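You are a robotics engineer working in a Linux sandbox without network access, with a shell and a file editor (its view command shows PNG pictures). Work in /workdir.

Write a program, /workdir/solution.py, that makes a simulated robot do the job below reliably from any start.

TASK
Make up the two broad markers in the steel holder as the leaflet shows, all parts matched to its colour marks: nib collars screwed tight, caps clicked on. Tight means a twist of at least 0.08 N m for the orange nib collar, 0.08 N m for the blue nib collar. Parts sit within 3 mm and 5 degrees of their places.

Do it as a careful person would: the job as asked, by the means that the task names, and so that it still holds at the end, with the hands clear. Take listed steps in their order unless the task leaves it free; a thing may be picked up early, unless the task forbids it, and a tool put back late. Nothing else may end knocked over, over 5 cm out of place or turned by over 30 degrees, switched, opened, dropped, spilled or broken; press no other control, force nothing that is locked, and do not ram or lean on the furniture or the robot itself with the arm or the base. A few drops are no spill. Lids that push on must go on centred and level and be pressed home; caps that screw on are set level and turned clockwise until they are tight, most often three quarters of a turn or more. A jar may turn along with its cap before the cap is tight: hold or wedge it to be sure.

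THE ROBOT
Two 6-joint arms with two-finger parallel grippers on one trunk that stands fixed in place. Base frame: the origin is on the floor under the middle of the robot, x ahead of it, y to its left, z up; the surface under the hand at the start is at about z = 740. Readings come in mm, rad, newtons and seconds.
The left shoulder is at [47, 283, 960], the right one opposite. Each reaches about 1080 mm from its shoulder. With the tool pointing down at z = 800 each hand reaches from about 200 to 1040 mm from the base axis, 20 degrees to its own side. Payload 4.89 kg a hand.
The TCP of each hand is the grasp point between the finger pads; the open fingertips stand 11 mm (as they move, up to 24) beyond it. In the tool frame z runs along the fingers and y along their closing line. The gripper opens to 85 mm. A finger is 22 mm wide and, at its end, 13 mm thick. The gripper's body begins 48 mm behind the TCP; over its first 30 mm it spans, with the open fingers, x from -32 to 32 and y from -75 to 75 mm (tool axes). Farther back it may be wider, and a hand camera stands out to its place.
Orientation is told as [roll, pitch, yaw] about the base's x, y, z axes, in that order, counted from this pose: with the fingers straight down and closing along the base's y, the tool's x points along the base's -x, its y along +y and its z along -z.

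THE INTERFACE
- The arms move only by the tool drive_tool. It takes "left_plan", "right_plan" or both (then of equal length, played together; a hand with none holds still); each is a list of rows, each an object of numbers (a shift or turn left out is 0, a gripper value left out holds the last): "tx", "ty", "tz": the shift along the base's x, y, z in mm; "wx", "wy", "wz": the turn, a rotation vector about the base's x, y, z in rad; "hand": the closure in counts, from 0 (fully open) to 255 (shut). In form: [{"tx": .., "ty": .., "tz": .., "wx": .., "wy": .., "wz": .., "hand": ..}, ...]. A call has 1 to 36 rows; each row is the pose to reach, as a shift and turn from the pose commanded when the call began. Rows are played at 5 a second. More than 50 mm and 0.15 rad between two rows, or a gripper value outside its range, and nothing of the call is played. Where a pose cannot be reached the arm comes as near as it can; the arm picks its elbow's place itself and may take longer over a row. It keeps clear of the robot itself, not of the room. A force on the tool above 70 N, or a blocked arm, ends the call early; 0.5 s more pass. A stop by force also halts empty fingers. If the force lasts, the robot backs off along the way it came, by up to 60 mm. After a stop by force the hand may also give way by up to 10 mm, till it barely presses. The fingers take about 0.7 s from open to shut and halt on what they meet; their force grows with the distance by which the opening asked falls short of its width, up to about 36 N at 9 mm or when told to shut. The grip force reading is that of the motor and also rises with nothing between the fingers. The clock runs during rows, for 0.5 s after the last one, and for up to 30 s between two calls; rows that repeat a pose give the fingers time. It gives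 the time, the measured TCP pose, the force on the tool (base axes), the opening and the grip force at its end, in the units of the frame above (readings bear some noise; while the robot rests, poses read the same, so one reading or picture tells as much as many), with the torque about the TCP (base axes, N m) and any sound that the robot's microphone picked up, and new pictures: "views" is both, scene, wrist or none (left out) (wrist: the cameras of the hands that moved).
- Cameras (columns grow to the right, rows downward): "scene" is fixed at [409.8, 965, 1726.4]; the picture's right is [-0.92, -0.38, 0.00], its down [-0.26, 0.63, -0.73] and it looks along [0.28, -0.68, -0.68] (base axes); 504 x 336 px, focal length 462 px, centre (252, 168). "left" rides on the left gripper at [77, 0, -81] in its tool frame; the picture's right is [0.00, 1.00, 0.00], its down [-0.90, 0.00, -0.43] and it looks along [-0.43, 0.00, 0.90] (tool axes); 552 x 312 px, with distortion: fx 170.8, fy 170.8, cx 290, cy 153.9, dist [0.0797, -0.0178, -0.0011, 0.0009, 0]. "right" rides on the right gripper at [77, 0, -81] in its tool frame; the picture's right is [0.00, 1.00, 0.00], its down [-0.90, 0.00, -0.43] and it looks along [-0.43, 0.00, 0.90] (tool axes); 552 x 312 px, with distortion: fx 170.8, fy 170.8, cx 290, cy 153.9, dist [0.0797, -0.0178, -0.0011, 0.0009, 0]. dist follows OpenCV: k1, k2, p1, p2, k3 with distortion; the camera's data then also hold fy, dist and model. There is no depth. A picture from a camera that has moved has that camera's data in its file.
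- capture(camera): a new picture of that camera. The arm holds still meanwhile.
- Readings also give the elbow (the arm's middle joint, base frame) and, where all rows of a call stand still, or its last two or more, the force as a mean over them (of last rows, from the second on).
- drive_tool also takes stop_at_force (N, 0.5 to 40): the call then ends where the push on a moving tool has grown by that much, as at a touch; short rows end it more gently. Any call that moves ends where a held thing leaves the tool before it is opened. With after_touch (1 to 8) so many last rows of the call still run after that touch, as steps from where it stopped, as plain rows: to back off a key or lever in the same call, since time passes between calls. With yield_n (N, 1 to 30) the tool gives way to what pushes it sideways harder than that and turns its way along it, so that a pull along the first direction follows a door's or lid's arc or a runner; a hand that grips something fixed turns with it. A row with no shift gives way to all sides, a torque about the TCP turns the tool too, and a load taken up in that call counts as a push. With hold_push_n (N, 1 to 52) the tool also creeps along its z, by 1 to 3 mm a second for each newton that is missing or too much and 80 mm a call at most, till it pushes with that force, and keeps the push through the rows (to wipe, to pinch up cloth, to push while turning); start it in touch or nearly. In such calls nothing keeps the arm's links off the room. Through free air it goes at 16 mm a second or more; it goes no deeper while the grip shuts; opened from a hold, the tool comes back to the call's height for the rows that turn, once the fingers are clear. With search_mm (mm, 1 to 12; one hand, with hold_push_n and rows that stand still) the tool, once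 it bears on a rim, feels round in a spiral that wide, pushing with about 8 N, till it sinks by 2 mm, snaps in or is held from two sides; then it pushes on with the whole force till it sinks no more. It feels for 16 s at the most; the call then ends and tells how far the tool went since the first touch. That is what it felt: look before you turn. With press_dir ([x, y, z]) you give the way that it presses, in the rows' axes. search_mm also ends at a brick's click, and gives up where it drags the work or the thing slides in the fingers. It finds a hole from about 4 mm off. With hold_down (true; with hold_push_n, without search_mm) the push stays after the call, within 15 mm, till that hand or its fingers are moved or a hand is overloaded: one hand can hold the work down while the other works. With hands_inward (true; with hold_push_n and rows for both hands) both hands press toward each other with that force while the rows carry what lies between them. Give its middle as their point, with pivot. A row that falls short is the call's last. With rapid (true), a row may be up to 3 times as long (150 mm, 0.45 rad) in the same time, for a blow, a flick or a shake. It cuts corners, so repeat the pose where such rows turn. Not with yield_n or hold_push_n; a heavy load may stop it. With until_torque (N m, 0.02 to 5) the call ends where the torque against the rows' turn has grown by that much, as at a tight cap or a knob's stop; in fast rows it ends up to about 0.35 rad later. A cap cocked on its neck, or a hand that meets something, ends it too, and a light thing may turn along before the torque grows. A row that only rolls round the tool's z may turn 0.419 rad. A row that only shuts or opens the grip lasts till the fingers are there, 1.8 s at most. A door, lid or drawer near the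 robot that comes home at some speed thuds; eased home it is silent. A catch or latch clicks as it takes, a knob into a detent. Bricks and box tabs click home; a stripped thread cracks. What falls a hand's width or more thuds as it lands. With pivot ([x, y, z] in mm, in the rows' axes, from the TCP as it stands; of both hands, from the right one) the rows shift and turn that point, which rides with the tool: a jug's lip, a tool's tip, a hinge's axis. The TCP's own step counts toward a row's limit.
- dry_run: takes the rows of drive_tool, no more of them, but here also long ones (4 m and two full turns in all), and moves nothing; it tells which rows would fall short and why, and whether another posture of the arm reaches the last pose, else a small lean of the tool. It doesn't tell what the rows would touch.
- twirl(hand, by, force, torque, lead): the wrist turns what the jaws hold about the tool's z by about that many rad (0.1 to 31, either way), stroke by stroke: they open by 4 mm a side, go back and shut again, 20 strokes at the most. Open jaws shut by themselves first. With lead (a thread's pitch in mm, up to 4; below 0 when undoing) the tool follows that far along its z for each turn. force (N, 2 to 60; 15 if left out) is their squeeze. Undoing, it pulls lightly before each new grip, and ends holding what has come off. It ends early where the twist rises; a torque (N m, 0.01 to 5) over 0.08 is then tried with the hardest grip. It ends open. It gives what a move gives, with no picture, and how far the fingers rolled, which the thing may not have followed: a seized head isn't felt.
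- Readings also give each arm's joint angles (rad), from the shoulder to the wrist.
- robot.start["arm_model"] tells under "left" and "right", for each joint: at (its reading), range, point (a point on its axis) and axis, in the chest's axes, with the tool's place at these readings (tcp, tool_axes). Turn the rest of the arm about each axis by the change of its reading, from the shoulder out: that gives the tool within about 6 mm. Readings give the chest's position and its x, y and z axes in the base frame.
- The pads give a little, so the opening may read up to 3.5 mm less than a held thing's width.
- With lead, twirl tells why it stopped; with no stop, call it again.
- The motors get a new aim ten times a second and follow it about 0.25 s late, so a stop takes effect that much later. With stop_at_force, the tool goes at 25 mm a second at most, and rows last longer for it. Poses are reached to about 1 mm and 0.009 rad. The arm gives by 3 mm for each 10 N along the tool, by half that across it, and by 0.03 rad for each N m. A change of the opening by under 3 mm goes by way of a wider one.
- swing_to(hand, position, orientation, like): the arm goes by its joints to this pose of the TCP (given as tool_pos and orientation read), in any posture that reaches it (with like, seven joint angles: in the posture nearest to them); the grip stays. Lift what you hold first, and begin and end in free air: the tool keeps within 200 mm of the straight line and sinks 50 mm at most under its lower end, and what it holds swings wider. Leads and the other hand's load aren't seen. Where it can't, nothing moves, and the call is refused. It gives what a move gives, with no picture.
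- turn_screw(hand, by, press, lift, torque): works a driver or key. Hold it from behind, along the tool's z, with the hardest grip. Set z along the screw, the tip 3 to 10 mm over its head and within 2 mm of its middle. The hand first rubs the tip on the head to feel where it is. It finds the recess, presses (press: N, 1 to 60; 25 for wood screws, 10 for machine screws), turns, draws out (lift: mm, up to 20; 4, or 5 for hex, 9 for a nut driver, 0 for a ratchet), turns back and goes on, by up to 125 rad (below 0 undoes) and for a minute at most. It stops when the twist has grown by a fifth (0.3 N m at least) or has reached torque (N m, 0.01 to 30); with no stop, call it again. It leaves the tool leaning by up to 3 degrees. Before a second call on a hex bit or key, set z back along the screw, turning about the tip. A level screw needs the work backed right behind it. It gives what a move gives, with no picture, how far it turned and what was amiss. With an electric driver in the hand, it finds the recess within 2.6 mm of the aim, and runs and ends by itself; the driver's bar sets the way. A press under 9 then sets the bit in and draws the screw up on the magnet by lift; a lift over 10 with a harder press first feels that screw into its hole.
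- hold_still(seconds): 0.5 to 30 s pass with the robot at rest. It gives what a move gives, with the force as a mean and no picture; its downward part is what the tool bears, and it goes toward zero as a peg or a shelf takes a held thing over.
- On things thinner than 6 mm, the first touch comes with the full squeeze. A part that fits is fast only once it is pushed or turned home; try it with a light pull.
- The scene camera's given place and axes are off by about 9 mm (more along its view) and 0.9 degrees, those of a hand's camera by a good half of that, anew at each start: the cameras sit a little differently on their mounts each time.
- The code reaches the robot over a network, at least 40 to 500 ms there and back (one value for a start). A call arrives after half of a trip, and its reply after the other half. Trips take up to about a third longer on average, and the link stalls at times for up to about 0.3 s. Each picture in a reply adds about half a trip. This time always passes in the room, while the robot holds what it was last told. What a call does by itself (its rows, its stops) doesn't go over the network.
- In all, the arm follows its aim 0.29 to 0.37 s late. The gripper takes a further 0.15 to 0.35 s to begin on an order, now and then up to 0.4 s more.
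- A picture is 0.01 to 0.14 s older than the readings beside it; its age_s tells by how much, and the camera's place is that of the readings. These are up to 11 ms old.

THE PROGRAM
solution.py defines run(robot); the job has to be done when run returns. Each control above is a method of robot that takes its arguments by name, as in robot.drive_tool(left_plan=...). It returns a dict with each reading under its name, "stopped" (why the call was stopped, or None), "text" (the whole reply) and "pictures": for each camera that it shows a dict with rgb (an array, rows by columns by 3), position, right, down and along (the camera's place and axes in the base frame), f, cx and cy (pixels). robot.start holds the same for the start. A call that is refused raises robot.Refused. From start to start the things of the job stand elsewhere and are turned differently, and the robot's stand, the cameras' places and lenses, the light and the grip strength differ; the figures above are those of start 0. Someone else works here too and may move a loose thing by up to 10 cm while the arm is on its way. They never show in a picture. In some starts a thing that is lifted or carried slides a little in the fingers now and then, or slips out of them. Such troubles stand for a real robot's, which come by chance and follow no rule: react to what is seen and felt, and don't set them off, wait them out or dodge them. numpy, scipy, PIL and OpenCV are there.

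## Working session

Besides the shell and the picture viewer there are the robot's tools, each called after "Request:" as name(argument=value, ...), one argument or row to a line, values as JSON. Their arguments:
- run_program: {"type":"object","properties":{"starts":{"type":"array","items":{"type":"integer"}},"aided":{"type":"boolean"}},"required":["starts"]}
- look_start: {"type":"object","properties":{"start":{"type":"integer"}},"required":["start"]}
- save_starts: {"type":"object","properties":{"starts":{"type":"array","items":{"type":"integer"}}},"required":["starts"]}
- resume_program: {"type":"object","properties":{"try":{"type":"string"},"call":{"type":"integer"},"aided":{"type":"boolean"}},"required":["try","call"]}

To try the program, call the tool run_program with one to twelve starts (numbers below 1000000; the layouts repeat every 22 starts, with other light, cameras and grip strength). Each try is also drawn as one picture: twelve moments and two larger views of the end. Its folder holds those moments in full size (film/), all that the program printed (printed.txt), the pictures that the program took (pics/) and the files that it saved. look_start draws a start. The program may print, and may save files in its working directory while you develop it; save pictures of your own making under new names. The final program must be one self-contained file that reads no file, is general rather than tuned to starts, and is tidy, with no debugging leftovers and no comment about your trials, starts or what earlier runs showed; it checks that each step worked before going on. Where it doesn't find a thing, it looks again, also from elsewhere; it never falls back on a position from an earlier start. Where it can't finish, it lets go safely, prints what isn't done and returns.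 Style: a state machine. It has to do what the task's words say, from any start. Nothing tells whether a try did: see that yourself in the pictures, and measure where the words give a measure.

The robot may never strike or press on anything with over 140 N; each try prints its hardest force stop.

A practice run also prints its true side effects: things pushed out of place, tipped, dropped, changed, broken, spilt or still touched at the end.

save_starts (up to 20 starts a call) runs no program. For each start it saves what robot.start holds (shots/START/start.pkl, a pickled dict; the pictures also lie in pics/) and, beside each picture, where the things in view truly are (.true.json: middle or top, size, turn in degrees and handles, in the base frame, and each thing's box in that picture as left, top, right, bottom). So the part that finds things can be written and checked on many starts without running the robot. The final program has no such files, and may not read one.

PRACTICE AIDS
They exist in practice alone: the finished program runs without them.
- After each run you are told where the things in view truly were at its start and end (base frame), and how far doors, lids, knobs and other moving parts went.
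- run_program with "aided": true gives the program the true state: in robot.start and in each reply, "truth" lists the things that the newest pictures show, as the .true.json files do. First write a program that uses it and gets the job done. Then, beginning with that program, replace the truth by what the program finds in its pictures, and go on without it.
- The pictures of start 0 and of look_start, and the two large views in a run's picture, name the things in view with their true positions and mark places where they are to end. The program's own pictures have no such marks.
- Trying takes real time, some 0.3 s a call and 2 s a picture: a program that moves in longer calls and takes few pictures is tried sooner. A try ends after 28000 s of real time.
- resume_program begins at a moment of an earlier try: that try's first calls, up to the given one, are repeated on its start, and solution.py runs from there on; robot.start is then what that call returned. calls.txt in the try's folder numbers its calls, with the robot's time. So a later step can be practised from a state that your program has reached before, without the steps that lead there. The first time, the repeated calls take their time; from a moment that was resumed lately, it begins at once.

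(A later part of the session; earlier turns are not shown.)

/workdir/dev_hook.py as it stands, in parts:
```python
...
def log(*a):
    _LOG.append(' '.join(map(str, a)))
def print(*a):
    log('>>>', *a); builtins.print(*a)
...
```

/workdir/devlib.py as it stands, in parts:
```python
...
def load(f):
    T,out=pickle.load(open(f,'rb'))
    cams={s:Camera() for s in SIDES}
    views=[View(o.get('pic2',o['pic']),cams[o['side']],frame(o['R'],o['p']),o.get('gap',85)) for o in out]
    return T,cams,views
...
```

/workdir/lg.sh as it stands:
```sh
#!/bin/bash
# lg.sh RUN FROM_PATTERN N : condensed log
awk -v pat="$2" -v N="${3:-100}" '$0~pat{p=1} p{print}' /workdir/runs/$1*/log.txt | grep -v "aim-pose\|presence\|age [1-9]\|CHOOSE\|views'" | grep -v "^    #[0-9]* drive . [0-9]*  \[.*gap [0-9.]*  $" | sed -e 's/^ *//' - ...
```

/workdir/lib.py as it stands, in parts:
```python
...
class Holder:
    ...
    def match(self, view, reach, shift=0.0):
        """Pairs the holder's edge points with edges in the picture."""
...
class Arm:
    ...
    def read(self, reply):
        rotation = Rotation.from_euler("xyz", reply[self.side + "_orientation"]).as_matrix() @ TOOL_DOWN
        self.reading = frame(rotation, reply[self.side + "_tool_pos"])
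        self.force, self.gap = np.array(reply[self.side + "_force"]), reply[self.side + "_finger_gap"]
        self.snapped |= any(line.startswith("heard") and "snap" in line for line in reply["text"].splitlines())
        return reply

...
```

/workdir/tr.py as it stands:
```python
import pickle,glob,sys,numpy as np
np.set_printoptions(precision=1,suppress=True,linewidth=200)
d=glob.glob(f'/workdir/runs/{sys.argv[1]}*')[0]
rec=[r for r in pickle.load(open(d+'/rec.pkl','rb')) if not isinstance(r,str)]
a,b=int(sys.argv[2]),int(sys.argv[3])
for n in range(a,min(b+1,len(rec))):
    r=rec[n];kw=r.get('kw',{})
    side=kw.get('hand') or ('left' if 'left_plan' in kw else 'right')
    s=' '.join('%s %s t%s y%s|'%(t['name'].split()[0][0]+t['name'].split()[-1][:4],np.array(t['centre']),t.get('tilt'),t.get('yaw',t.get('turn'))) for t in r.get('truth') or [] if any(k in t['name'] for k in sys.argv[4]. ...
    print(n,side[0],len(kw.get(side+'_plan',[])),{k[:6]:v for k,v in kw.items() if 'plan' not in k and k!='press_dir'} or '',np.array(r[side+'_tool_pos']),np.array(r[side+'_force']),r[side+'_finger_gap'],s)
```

```bash
cd /workdir; ./lg.sh 021_start48 'INJECT press cartridge' 40; python3 tr.py 021_start48 150 170 'blue ink,blue marker barrel' | cut -c1-200
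```

```text
!!! INJECT press cartridge
[416s cpu 67] INSPECT orange cartridge
.best_fit n=23 share 0.76
.fit_in_seat 0.76 over 0.5 at [775.9 115.  761.3]
= orange cartridge b-t [-1.1  0.9  0.8] tilt 0/0 age 0
[427s cpu 68] PRESS orange cartridge
#139 drive l 4 {'stop_a': 4} [775.1 115.1 879.8] f [ 0.  -0.6 -0.4] gap 0.1  4 (left: touch 
#140 drive l 5 {'hold_p': 8} [775.4 115.2 879.8] f [-0.5  0.2  7.1] gap 0.1  
= orange cartridge b-t [-0.1  0.9  0.8] tilt 0/0 age 0
[440s cpu 68] INSPECT orange cartridge
.best_fit n=23 share 0.56
.fit_in_seat 0.56 over 0.7 at [775.9 115.3 761.5]
= orange cartridge b-t [-1.1  1.3  1. ] tilt 0/0 age 0
.adopt right cost 8.3 take[lean 15 az -0 yaw 180 z 778] leave[lean 75 az 30 yaw 30 z 871] SEAT
[451s cpu 73] APPROACH blue cartridge
.refine blue cartridge 0.91 [730.  241.1 755.5]
.refine blue cartridge 0.95 [730.2 241.  755.5]
.refine orange collar 0.75 [710.4 361.3 755.9]
.refine blue cap 0.94 [693.4 152.6 767.2]
= blue cartridge b-t [-0.8  0.   1.5] tilt 90/90 age 0
[476s cpu 75] GRASP blue cartridge
#156 drive r 5 {'stop_a': 5} [682.8 239.7 778.3] f [-0.5  0.  -0.7] gap 28.3  
= blue cartridge b-t [-0.8  1.   1.5] tilt 90/90 age 0
[482s cpu 75] TRANSFER blue cartridge
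.see_grip 0.67 middle [39.6  0.8 34.5] pitch -75.0
.best_fit n=12 share 0.67
.see_grip 0.67 middle [39.6  0.8 34.5] pitch -75.0
.best_fit n=22 share 0.72
.see_grip 0.72 middle [39.8  0.7 35.5] pitch -73.6
.update_grip 0.1 grip [39.7  0.8 34.4]
.track_holder False [775.3  75.3 784.8   0.2]
.track_barrel False [775.8  35.5 757. ]
= blue cartridge b-t [-2.   0.4  0.9] tilt 0/1 age 0
!!! INJECT poke blue
offset [1.6 1.5 0. ]
[502s cpu 77] LOWER blue cartridge
#163 drive r 6 {'stop_a': 4} [757.5  23.5 944.8] f [-0.6 -0.4 -0.7] gap 11.3  
#165 drive r 34 {'stop_a': 4} [757.1  24.6 941.9] f [0.3 0.2 0.4] gap 11.3  5 (right: touch 
#169 drive r 34 {'stop_a': 4} [759.6  26.  941.6] f [ 0.6 -0.5  0.6] gap 0.0  5 (right: touch 
= blue cartridge b-t [-85.8 -42.2  81.7] tilt 0/101 age 0
150 r 18  [606.  -46.7 915.9] [0.1 0.2 0.3] 28.3 bbarr [776.  34. 801.] t0 y90.0| bcart [731. 241. 754.] t90 y-90.0|
151 r 15  [665.6 242.5 845.2] [-0.2  0.  -0.1] 28.3 bbarr [776.  34. 801.] t0 y90.0| bcart [731. 241. 754.] t90 y-90.0|
152 r 1 {'views': 'wrist'} [665.6 242.5 845.4] [0.  0.6 0. ] 28.3 bbarr [776.  34. 801.] t0 y90.0| bcart [731. 241. 754.] t90 y-90.0|
153 r 7  [683.2 241.5 797.7] [-0.1 -0.7 -0.2] 28.3 bbarr [776.  34. 801.] t0 y90.0| bcart [731. 241. 754.] t90 y-90.0|
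154 r 1 {'views': 'wrist'} [683.2 241.5 797.7] [-0.5 -0.3  0.3] 28.3 bbarr [776.  34. 801.] t0 y90.0| bcart [731. 241. 754.] t90 y-90.0|
155 r 1  [683.1 239.9 797.8] [-0.1  0.3 -0.9] 28.3 bbarr [776.  34. 801.] t0 y90.0| bcart [731. 241. 754.] t90 y-90.0|
156 r 5 {'stop_a': 5} [682.8 239.7 778.3] [-0.5  0.  -0.7] 28.3 bbarr [776.  34. 801.] t0 y90.0| bcart [731. 241. 754.] t90 y-90.0|
157 r 1  [682.8 239.8 778.6] [-0.5 -0.5  1.2] 12.2 bbarr [776.  34. 801.] t0 y90.0| bcart [731. 240. 754.] t90 y-89.0|
158 r 4  [683.1 240.4 798.8] [ 0.7 -0.2 -0.1] 12.2 bbarr [776.  34. 801.] t0 y90.0| bcart [731. 241. 774.] t90 y-89.0|
159 r 35  [811.2 167.2 889.5] [-0.8  0.4  0.7] 11.3 bbarr [776.  34. 801.] t0 y90.0| bcart [844. 141. 855.] t67 y53.0|
160 r 31  [790.2  43.2 966.4] [-0.2  0.3  1.1] 11.3 bbarr [776.  34. 801.] t0 y90.0| bcart [812.  55. 918.] t1 y44.0|
161 r 1 {'views': 'wrist'} [790.2  43.2 966.3] [-0.3 -0.1 -0.4] 11.3 bbarr [776.  34. 801.] t0 y90.0| bcart [812.  55. 918.] t1 y44.0|
162 r 5  [757.3  23.6 965.4] [ 0.4 -0.9  0.3] 11.3 bbarr [776.  34. 801.] t0 y90.0| bcart [779.  36. 917.] t1 y44.0|
163 r 6 {'stop_a': 4} [757.5  23.5 944.8] [-0.6 -0.4 -0.7] 11.3 bbarr [776.  34. 801.] t0 y90.0| bcart [779.  36. 897.] t1 y44.0|
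164 r 1  [757.7  24.7 945. ] [ 0.7  0.8 -0.4] 11.3 bbarr [776.  34. 801.] t0 y90.0| bcart [779.  37. 897.] t1 y44.0|
165 r 34 {'stop_a': 4} [757.1  24.6 941.9] [0.3 0.2 0.4] 11.3 bbarr [776.  35. 801.] t0 y90.0| bcart [779.  37. 894.] t1 y44.0|
166 r 2  [757.   24.8 945.9] [-0.5  0.9  0.6] 11.3 bbarr [776.  34. 801.] t0 y90.0| bcart [779.  37. 898.] t1 y44.0|
167 r 2  [759.6  26.4 945.9] [ 0.3 -0.2 -0.1] 11.3 bbarr [776.  34. 801.] t0 y90.0| bcart [781.  38. 898.] t2 y44.0|
168 r 1  [759.5  26.3 945.8] [-0.7  0.3  0. ] 11.3 bbarr [776.  34. 801.] t0 y90.0| bcart [781.  38. 898.] t2 y44.0|
169 r 34 {'stop_a': 4} [759.6  26.  941.6] [ 0.6 -0.5  0.6] 0.0 bbarr [776.  34. 801.] t0 y90.0| bcart [863.  79. 813.] t101 y107.0|
170 r 1  [759.6  25.9 942. ] [ 0.7  0.4 -0.3] 26.9 bbarr [776.  34. 801.] t0 y90.0| bcart [826.  99. 755.] t90 y-16.0|
```

View /workdir/runs/021_start48/film.png

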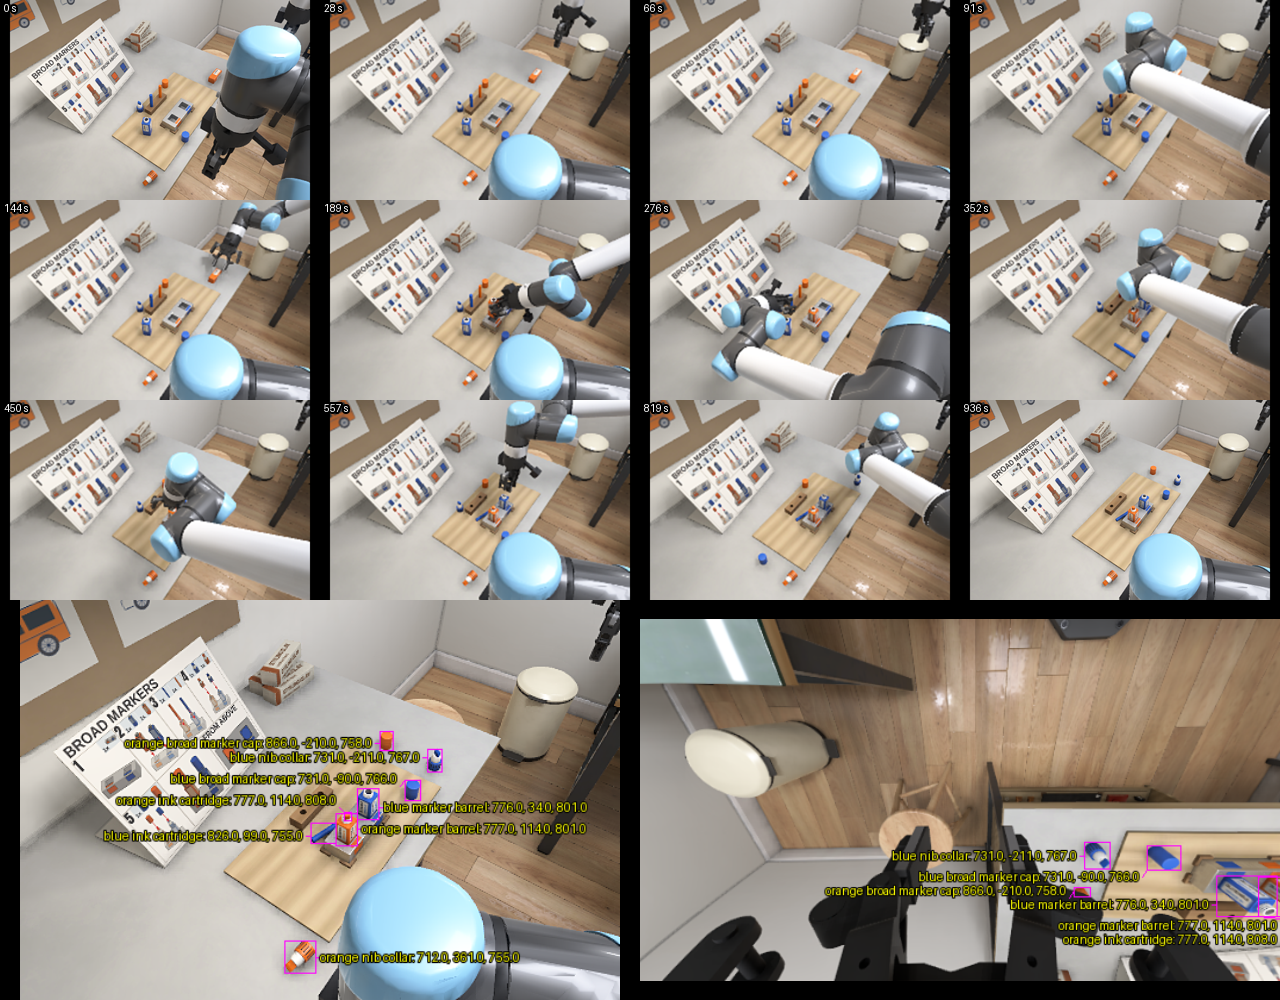

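```bash
cd /workdir; cat > drops.py <<'EOF'
import pickle,glob,sys,re,numpy as np
np.set_printoptions(precision=0,suppress=True,linewidth=200)
N={'barrel': 'marker barrel', 'cartridge': 'ink cartridge', 'collar': 'nib collar', 'cap': 'broad marker cap'}
n=0
for d in sorted(sum([glob.glob(f'/workdir/runs/{p}*') for p in sys.argv[1:]],[])):
    try: L=open(d+'/log.txt').read().split('\n');rec=[r for r in pickle.load(open(d+'/rec.pkl','rb')) if not isinstance(r,str)]
    except Exception: continue
    n+=1;call=0
    H=[t for r in rec for t in r.get('truth') or [] if 'holder' in t['name']]
    if not H: continue
    h=np.array(H[0]['centre'])*(1,1,0)
    for l in L:
        m=re.match(r'\s+#(\d+)',l)
        if m: call=int(m[1])
        m=re.match(r'>>> (.*)the (orange|blue) (\w+) (left the fingers|has slid|is no longer)',l)
        if m:
            name=m[2]+' '+N[m[3]]
            def at(k,step):
                while 0<=k<len(rec):
                    for t in rec[k].get('truth') or []:
                        if t['name']==name: return '%s t%s y%s'%(np.array(t['centre'])-h,t['tilt'],t.get('yaw',t.get('turn')))
                    k+=step
            print(d[-11:],m[1],m[2],m[3],m[4],'|',at(call-1,-1),'->',at(call+4,1))
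print(n,'runs')
EOF
python3 drops.py 015 016 017 018 019 020 021; cat tmp/fz1.txt tmp/fz2.txt | grep -v " ok " | head
```

```text
/015_start0  blue barrel has slid | [ -1.   1. 905.] t0 y90.0 -> [  1.   0. 913.] t3 y91.0
/015_start1 transfer:  blue barrel left the fingers | [ 69.  45. 793.] t0 y-10.0 -> [ 69.  45. 793.] t0 y-10.0
/015_start1  blue collar is no longer | [236. -25. 767.] t0 y-143.0 -> [236. -25. 767.] t0 y-143.0
/015_start2 transfer:  orange barrel left the fingers | [  15. -294.  806.] t0 y-94.0 -> [  25. -148.  793.] t0 y-101.0
/016_start3  blue collar is no longer | [ -20. -160.  775.] t0 y72.0 -> [ -20. -160.  775.] t0 y72.0
/016_start3  blue cap has slid | [ 27. -69. 935.] t180 y72.0 -> [  2. -43. 915.] t164 y71.0
/016_start8  blue barrel is no longer | [124. 296. 756.] t90 y-155.0 -> [124. 296. 756.] t90 y-155.0
/016_start9 transfer:  blue barrel left the fingers | [236. 102. 756.] t90 y-87.0 -> [236. 102. 756.] t90 y-170.0
/016_start9 transfer:  blue barrel left the fingers | [236. 102. 756.] t90 y97.0 -> [248. 103. 756.] t90 y-170.0
/016_start9  blue barrel has slid | [-58. 283. 761.] t90 y176.0 -> [ -60. -284.  785.] t85 y-41.0
/016_start9  blue barrel has slid | [ -60. -284.  781.] t85 y-41.0 -> [ -61. -284.  784.] t89 y-41.0
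/016_start9  blue barrel is no longer | [ -87. -324.  756.] t90 y142.0 -> [ -87. -324.  756.] t90 y142.0
/016_start9  blue barrel has slid | [ -1.   2. 905.] t3 y90.0 -> [  0.   2. 911.] t0 y90.0
/016_start9 transfer:  orange cartridge left the fingers | [111. -36. 843.] t1 y-90.0 -> [ 68.  20. 796.] t0 y-91.0
/016_start9  orange cartridge is no longer | [-206.  496.  956.] t0 y-75.0 -> [-206.  496.  956.] t0 y-76.0
017_start10 transfer:  orange cartridge left the fingers | [115. -32. 842.] t0 y-90.0 -> [ 47.  43. 796.] t0 y-92.0
017_start10  orange cap is no longer | [ 97.  84. 766.] t0 y78.0 -> [ 97.  84. 766.] t0 y78.0
017_start15 transfer:  blue cap left the fingers | [ -1. 291. 779.] t0 y70.0 -> [-326.  439.   18.] t180 y30.0
017_start16  blue cartridge has slid | [114.  31. 848.] t1 y-83.0 -> [115.  31. 852.] t0 y-53.0
/017_start9  blue collar is no longer | [  40. -350.  767.] t0 y-152.0 -> [  40. -350.  767.] t0 y-152.0
018_start15  orange cap has slid | [ 40.  39. 938.] t0 y-75.0 -> [  0.  40. 880.] t0 y-75.0
018_start19 transfer:  blue cap left the fingers | [-111.   11.  783.] t89 y-95.0 -> [  -9. -157.  763.] t90 y-100.0
018_start20  blue cap is no longer | [  98. -111.  766.] t0 y-75.0 -> [  98. -111.  766.] t0 y-75.0
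018_start21 transfer:  blue cap left the fingers | [ 83. 204. 787.] t0 y52.0 -> [106. 126. 763.] t90 y10.0
018_start22 transfer:  orange cap left the fingers | [ 69.  40. 767.] t0 y117.0 -> [ 69.  40. 766.] t0 y119.0
018_start24  blue barrel has slid | [  0. -80. 849.] t1 y180.0 -> [  0. -40. 834.] t0 y180.0
019_start27  orange barrel has slid | [ 41.  39. 837.] t0 y0.0 -> [  0.  40. 833.] t0 y0.0
019_start29  orange cap is no longer | [140. 156. 766.] t0 y-37.0 -> [140. 156. 766.] t0 y-37.0
019_start33  blue barrel has slid | [ -2. -81. 850.] t0 y-180.0 -> [  0. -41. 833.] t0 y-180.0
019_start33  blue collar is no longer | [  53. -134.  775.] t0 y-115.0 -> [  53. -134.  775.] t0 y-115.0
020_start34  orange collar has slid | [ 41.  40. 913.] t0 y16.0 -> [ -1.  39. 907.] t0 y16.0
020_start35  blue collar is no longer | [   3. -133.  775.] t0 y-84.0 -> [   3. -133.  775.] t0 y-84.0
020_start39  blue barrel has slid | [  0. -80. 840.] t1 y-90.0 -> [ -2. -39. 832.] t1 y0.0
020_start42  blue cap is no longer | [  98. -111.  766.] t0 y-75.0 -> [  98. -111.  766.] t0 y-75.0
020_start43  blue cap is no longer | [ 83. 205. 766.] t0 y53.0 -> [ 83. 205. 766.] t0 y53.0
020_start44  orange barrel is no longer | [   6. -351.  756.] t90 y159.0 -> [   6. -351.  756.] t90 y159.0
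020_start44  blue collar is no longer | [ 192. -108.  767.] t0 y-174.0 -> [ 192. -108.  767.] t0 y-174.0
021_start48 lower:  blue cartridge left the fingers | [  5. -37. 898.] t2 y44.0 -> [ 50.  24. 755.] t90 y-16.0
021_start53 lower:  blue cartridge left the fingers | [-30. 167. 779.] t90 y-89.0 -> [-35. 167. 755.] t90 y-81.0
021_start53  blue cartridge is no longer | [ 30. 119. 755.] t90 y116.0 -> [ 30. 119. 755.] t90 y116.0
021_start53  orange collar has slid | [ -25. -161.  798.] t92 y-45.0 -> [-30. -63. 960.] t63 y52.0
021_start53  orange cap is no longer | [ -112. -1279.    15.] t90 y88.0 -> [ -112. -1279.    15.] t90 y88.0
58 runs
/workdir/fuzz.py:24: UserWarning: Gimbal lock detected. Setting third angle to zero since it is not possible to uniquely determine all angles.
  return drive(**kw)
11 FAIL ['not done: orange collar, orange cap, blue cap'] rate 1.0 troubles 2   
/workdir/fuzz.py:24: UserWarning: Gimbal lock detected. Setting third angle to zero since it is not possible to uniquely determine all angles.
  return drive(**kw)
53 FAIL ['not done: orange cap'] rate 1.0 troubles 8  {'lower: the cartridge touched something too soon': 1, 'make_room: there is no way to take the cap': 5} 
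```

```bash
cd /workdir; pkill -f fuzz.py; cp -r src tmp/src_021; cat edit.py; cat fuzz.py; grep -c ok tmp/fz1.txt tmp/fz2.txt; for d in runs/019* runs/020*; do awk '/LOWER .* cartridge/{p=1;n=0} p&&/drive . 3[0-9] .*stop_a/{n++} /RELEASE|RECOVER/{if(p)printf "%d ",n; p=0}' $d/log.txt; done; echo
```

```text
import re
def sub(f,a,b,n=1):
    f='/workdir/'+f;s=open(f).read(); assert s.count(a)>=1,(f,a); open(f,'w').write(s.replace(a,b,n))
def method(f,name,text):
    """replace a whole def (method or function) by name"""
    f='/workdir/'+f;s=open(f).read()
    m=re.search(r'^( *)def '+name+r'\(.*?(?=\n\n+(?:\1(?:def |@|# ---)|[^\s])|\n*\Z)',s,re.S|re.M); assert m,name
    open(f,'w').write(s[:m.start()]+text.strip('\n')+s[m.end():])
"""state machine under random faults, ideal robot"""
from ideal import *
import ideal,collections
def fuzz(seed):
    g=np.random.default_rng(seed+999);rb=Fake();job=Job(rb);rb.job=job;s=job.scene;msgs=[]
    for a in job.crew.arms: a.bias=np.eye(4);a.aim=a.pose;rb.T[a.side]=a.pose
    layout(seed,s);job.calibrated=True;true={p:p.pose for p in s.parts};rate=g.choice([.5,1,1,2.5]);states=collections.Counter()
    lib.print=lambda *a:msgs.append(' '.join(map(str,a)))
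    def scatter(p,near):
        for k in range(300):
            xy=np.r_[near[:2]+g.normal(size=2)*(25+k),0];lean=g.choice(p.shape.leans)
            R=turn(Z*g.uniform(0,6.3))@turn(Y*lean);pose=frame(R,xy-R@p.shape.middle);c=carry(pose,p.shape.corners);lv=s.level(c)
            if np.ptp(lv)>0 or lv[0]>750 or not -125<xy[0]-s.holder.place[0]<240: continue
            pose=shifted(pose,Z*(lv[0]-c[:,2].min()+.4));pts=carry(pose,p.shape.points)
            if min(q.aside(pts).min() for q in s.solids([p])[2:])>3: true[p]=pose;return
    drive=rb.drive_tool
    def faulty(**kw):
        k='left' if 'left_plan' in kw else 'right';arm=job.crew.arms[k=='right'];u=g.random()/rate
        if u<.002: raise rb.Refused('no')
        if u<.006 or arm.held and u<.02:
            kw[k+'_plan']=kw[k+'_plan'][:1+len(kw[k+'_plan'])//2];drive(**kw)
            if arm.held and u>.006: rb.gap[k]=0;scatter(arm.held,rb.T[k][:3,3])
            return dict(rb.reply(),stopped='fault')
        return drive(**kw)
    rb.drive_tool=faulty
    def look(arm):
        if arm.held: arm.held.pose=arm.pose@arm.grip
        for p in s.parts:
            if p.pose is not None and not p.seated and p is not arm.held and g.random()<.002*rate: true[p]=p.pose;scatter(p,p.middle);p.lose()
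            p.views=p.views[-3:]+[None]
    def find_part(p,views): p.pose=true[p] if g.random()<.7 else None
    def fit_in_seat(p,v):
        if not p.seated: return 0.,s.seat(p)
        if g.random()<.02*rate: scatter(p,s.seat(p)[:3,3]);return 0.,s.seat(p)
        return 1.,shifted(s.seat(p),Z*5*(g.random()<.08*rate))
    def refine(p,*a): true[p]=p.pose;return float(g.random()>.02*rate)
    def update_grip(v):
        if g.random()>.05*rate: return 0.
        a=job.arm;d=g.uniform(4,18);a.grip=inverse(a.pose)@shifted(a.pose@a.grip,-d*Z);job.part.pose=a.pose@a.grip;return d
    job.crew.look=look;s.refine=refine;s.open_end=lambda c:1.;s.track_holder=s.track_barrel=lambda *a,**k:g.random()>.2;job.update_grip=update_grip
    s.fit_in_seat=fit_in_seat;s.find_part=find_part;s.holder.shown=lambda v:1.
    def survey(): return job.choose
    job.survey=survey;t=time.process_time();crash=''
    try: job.run()
    except Exception: crash=traceback.format_exc()[-700:]
    ok=msgs[-1:]==['both markers are made up'];held=[a.side for a in job.crew.arms if a.held or not a.parked]
    import re
    c=collections.Counter(re.sub(r'(orange|blue|left|right) ','',m) for m in msgs[:-1] if 'fault' not in m and ': no' not in m and 'left the fing' not in m and 'slid' not in m and 'close picture' not in m and 'not in its seat' not in m)
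    print(seed,'ok' if ok else 'FAIL '+str(msgs[-1:])[:50],'rate',rate,'troubles',job.troubles,held or '',dict(c) or '',crash,flush=True)
for seed in range(int(sys.argv[1]),int(sys.argv[2])): fuzz(seed)
tmp/fz1.txt:33
tmp/fz2.txt:27
1 1 1 1 1 1 1 1 1 1 1 1 1 1 1 1 1 1 1 1 1 1 1 1 1 1 1 1 1 1 1 1 1 1 1 1 1 1 1 1 1 1 1 1 1 1 1 1 
```

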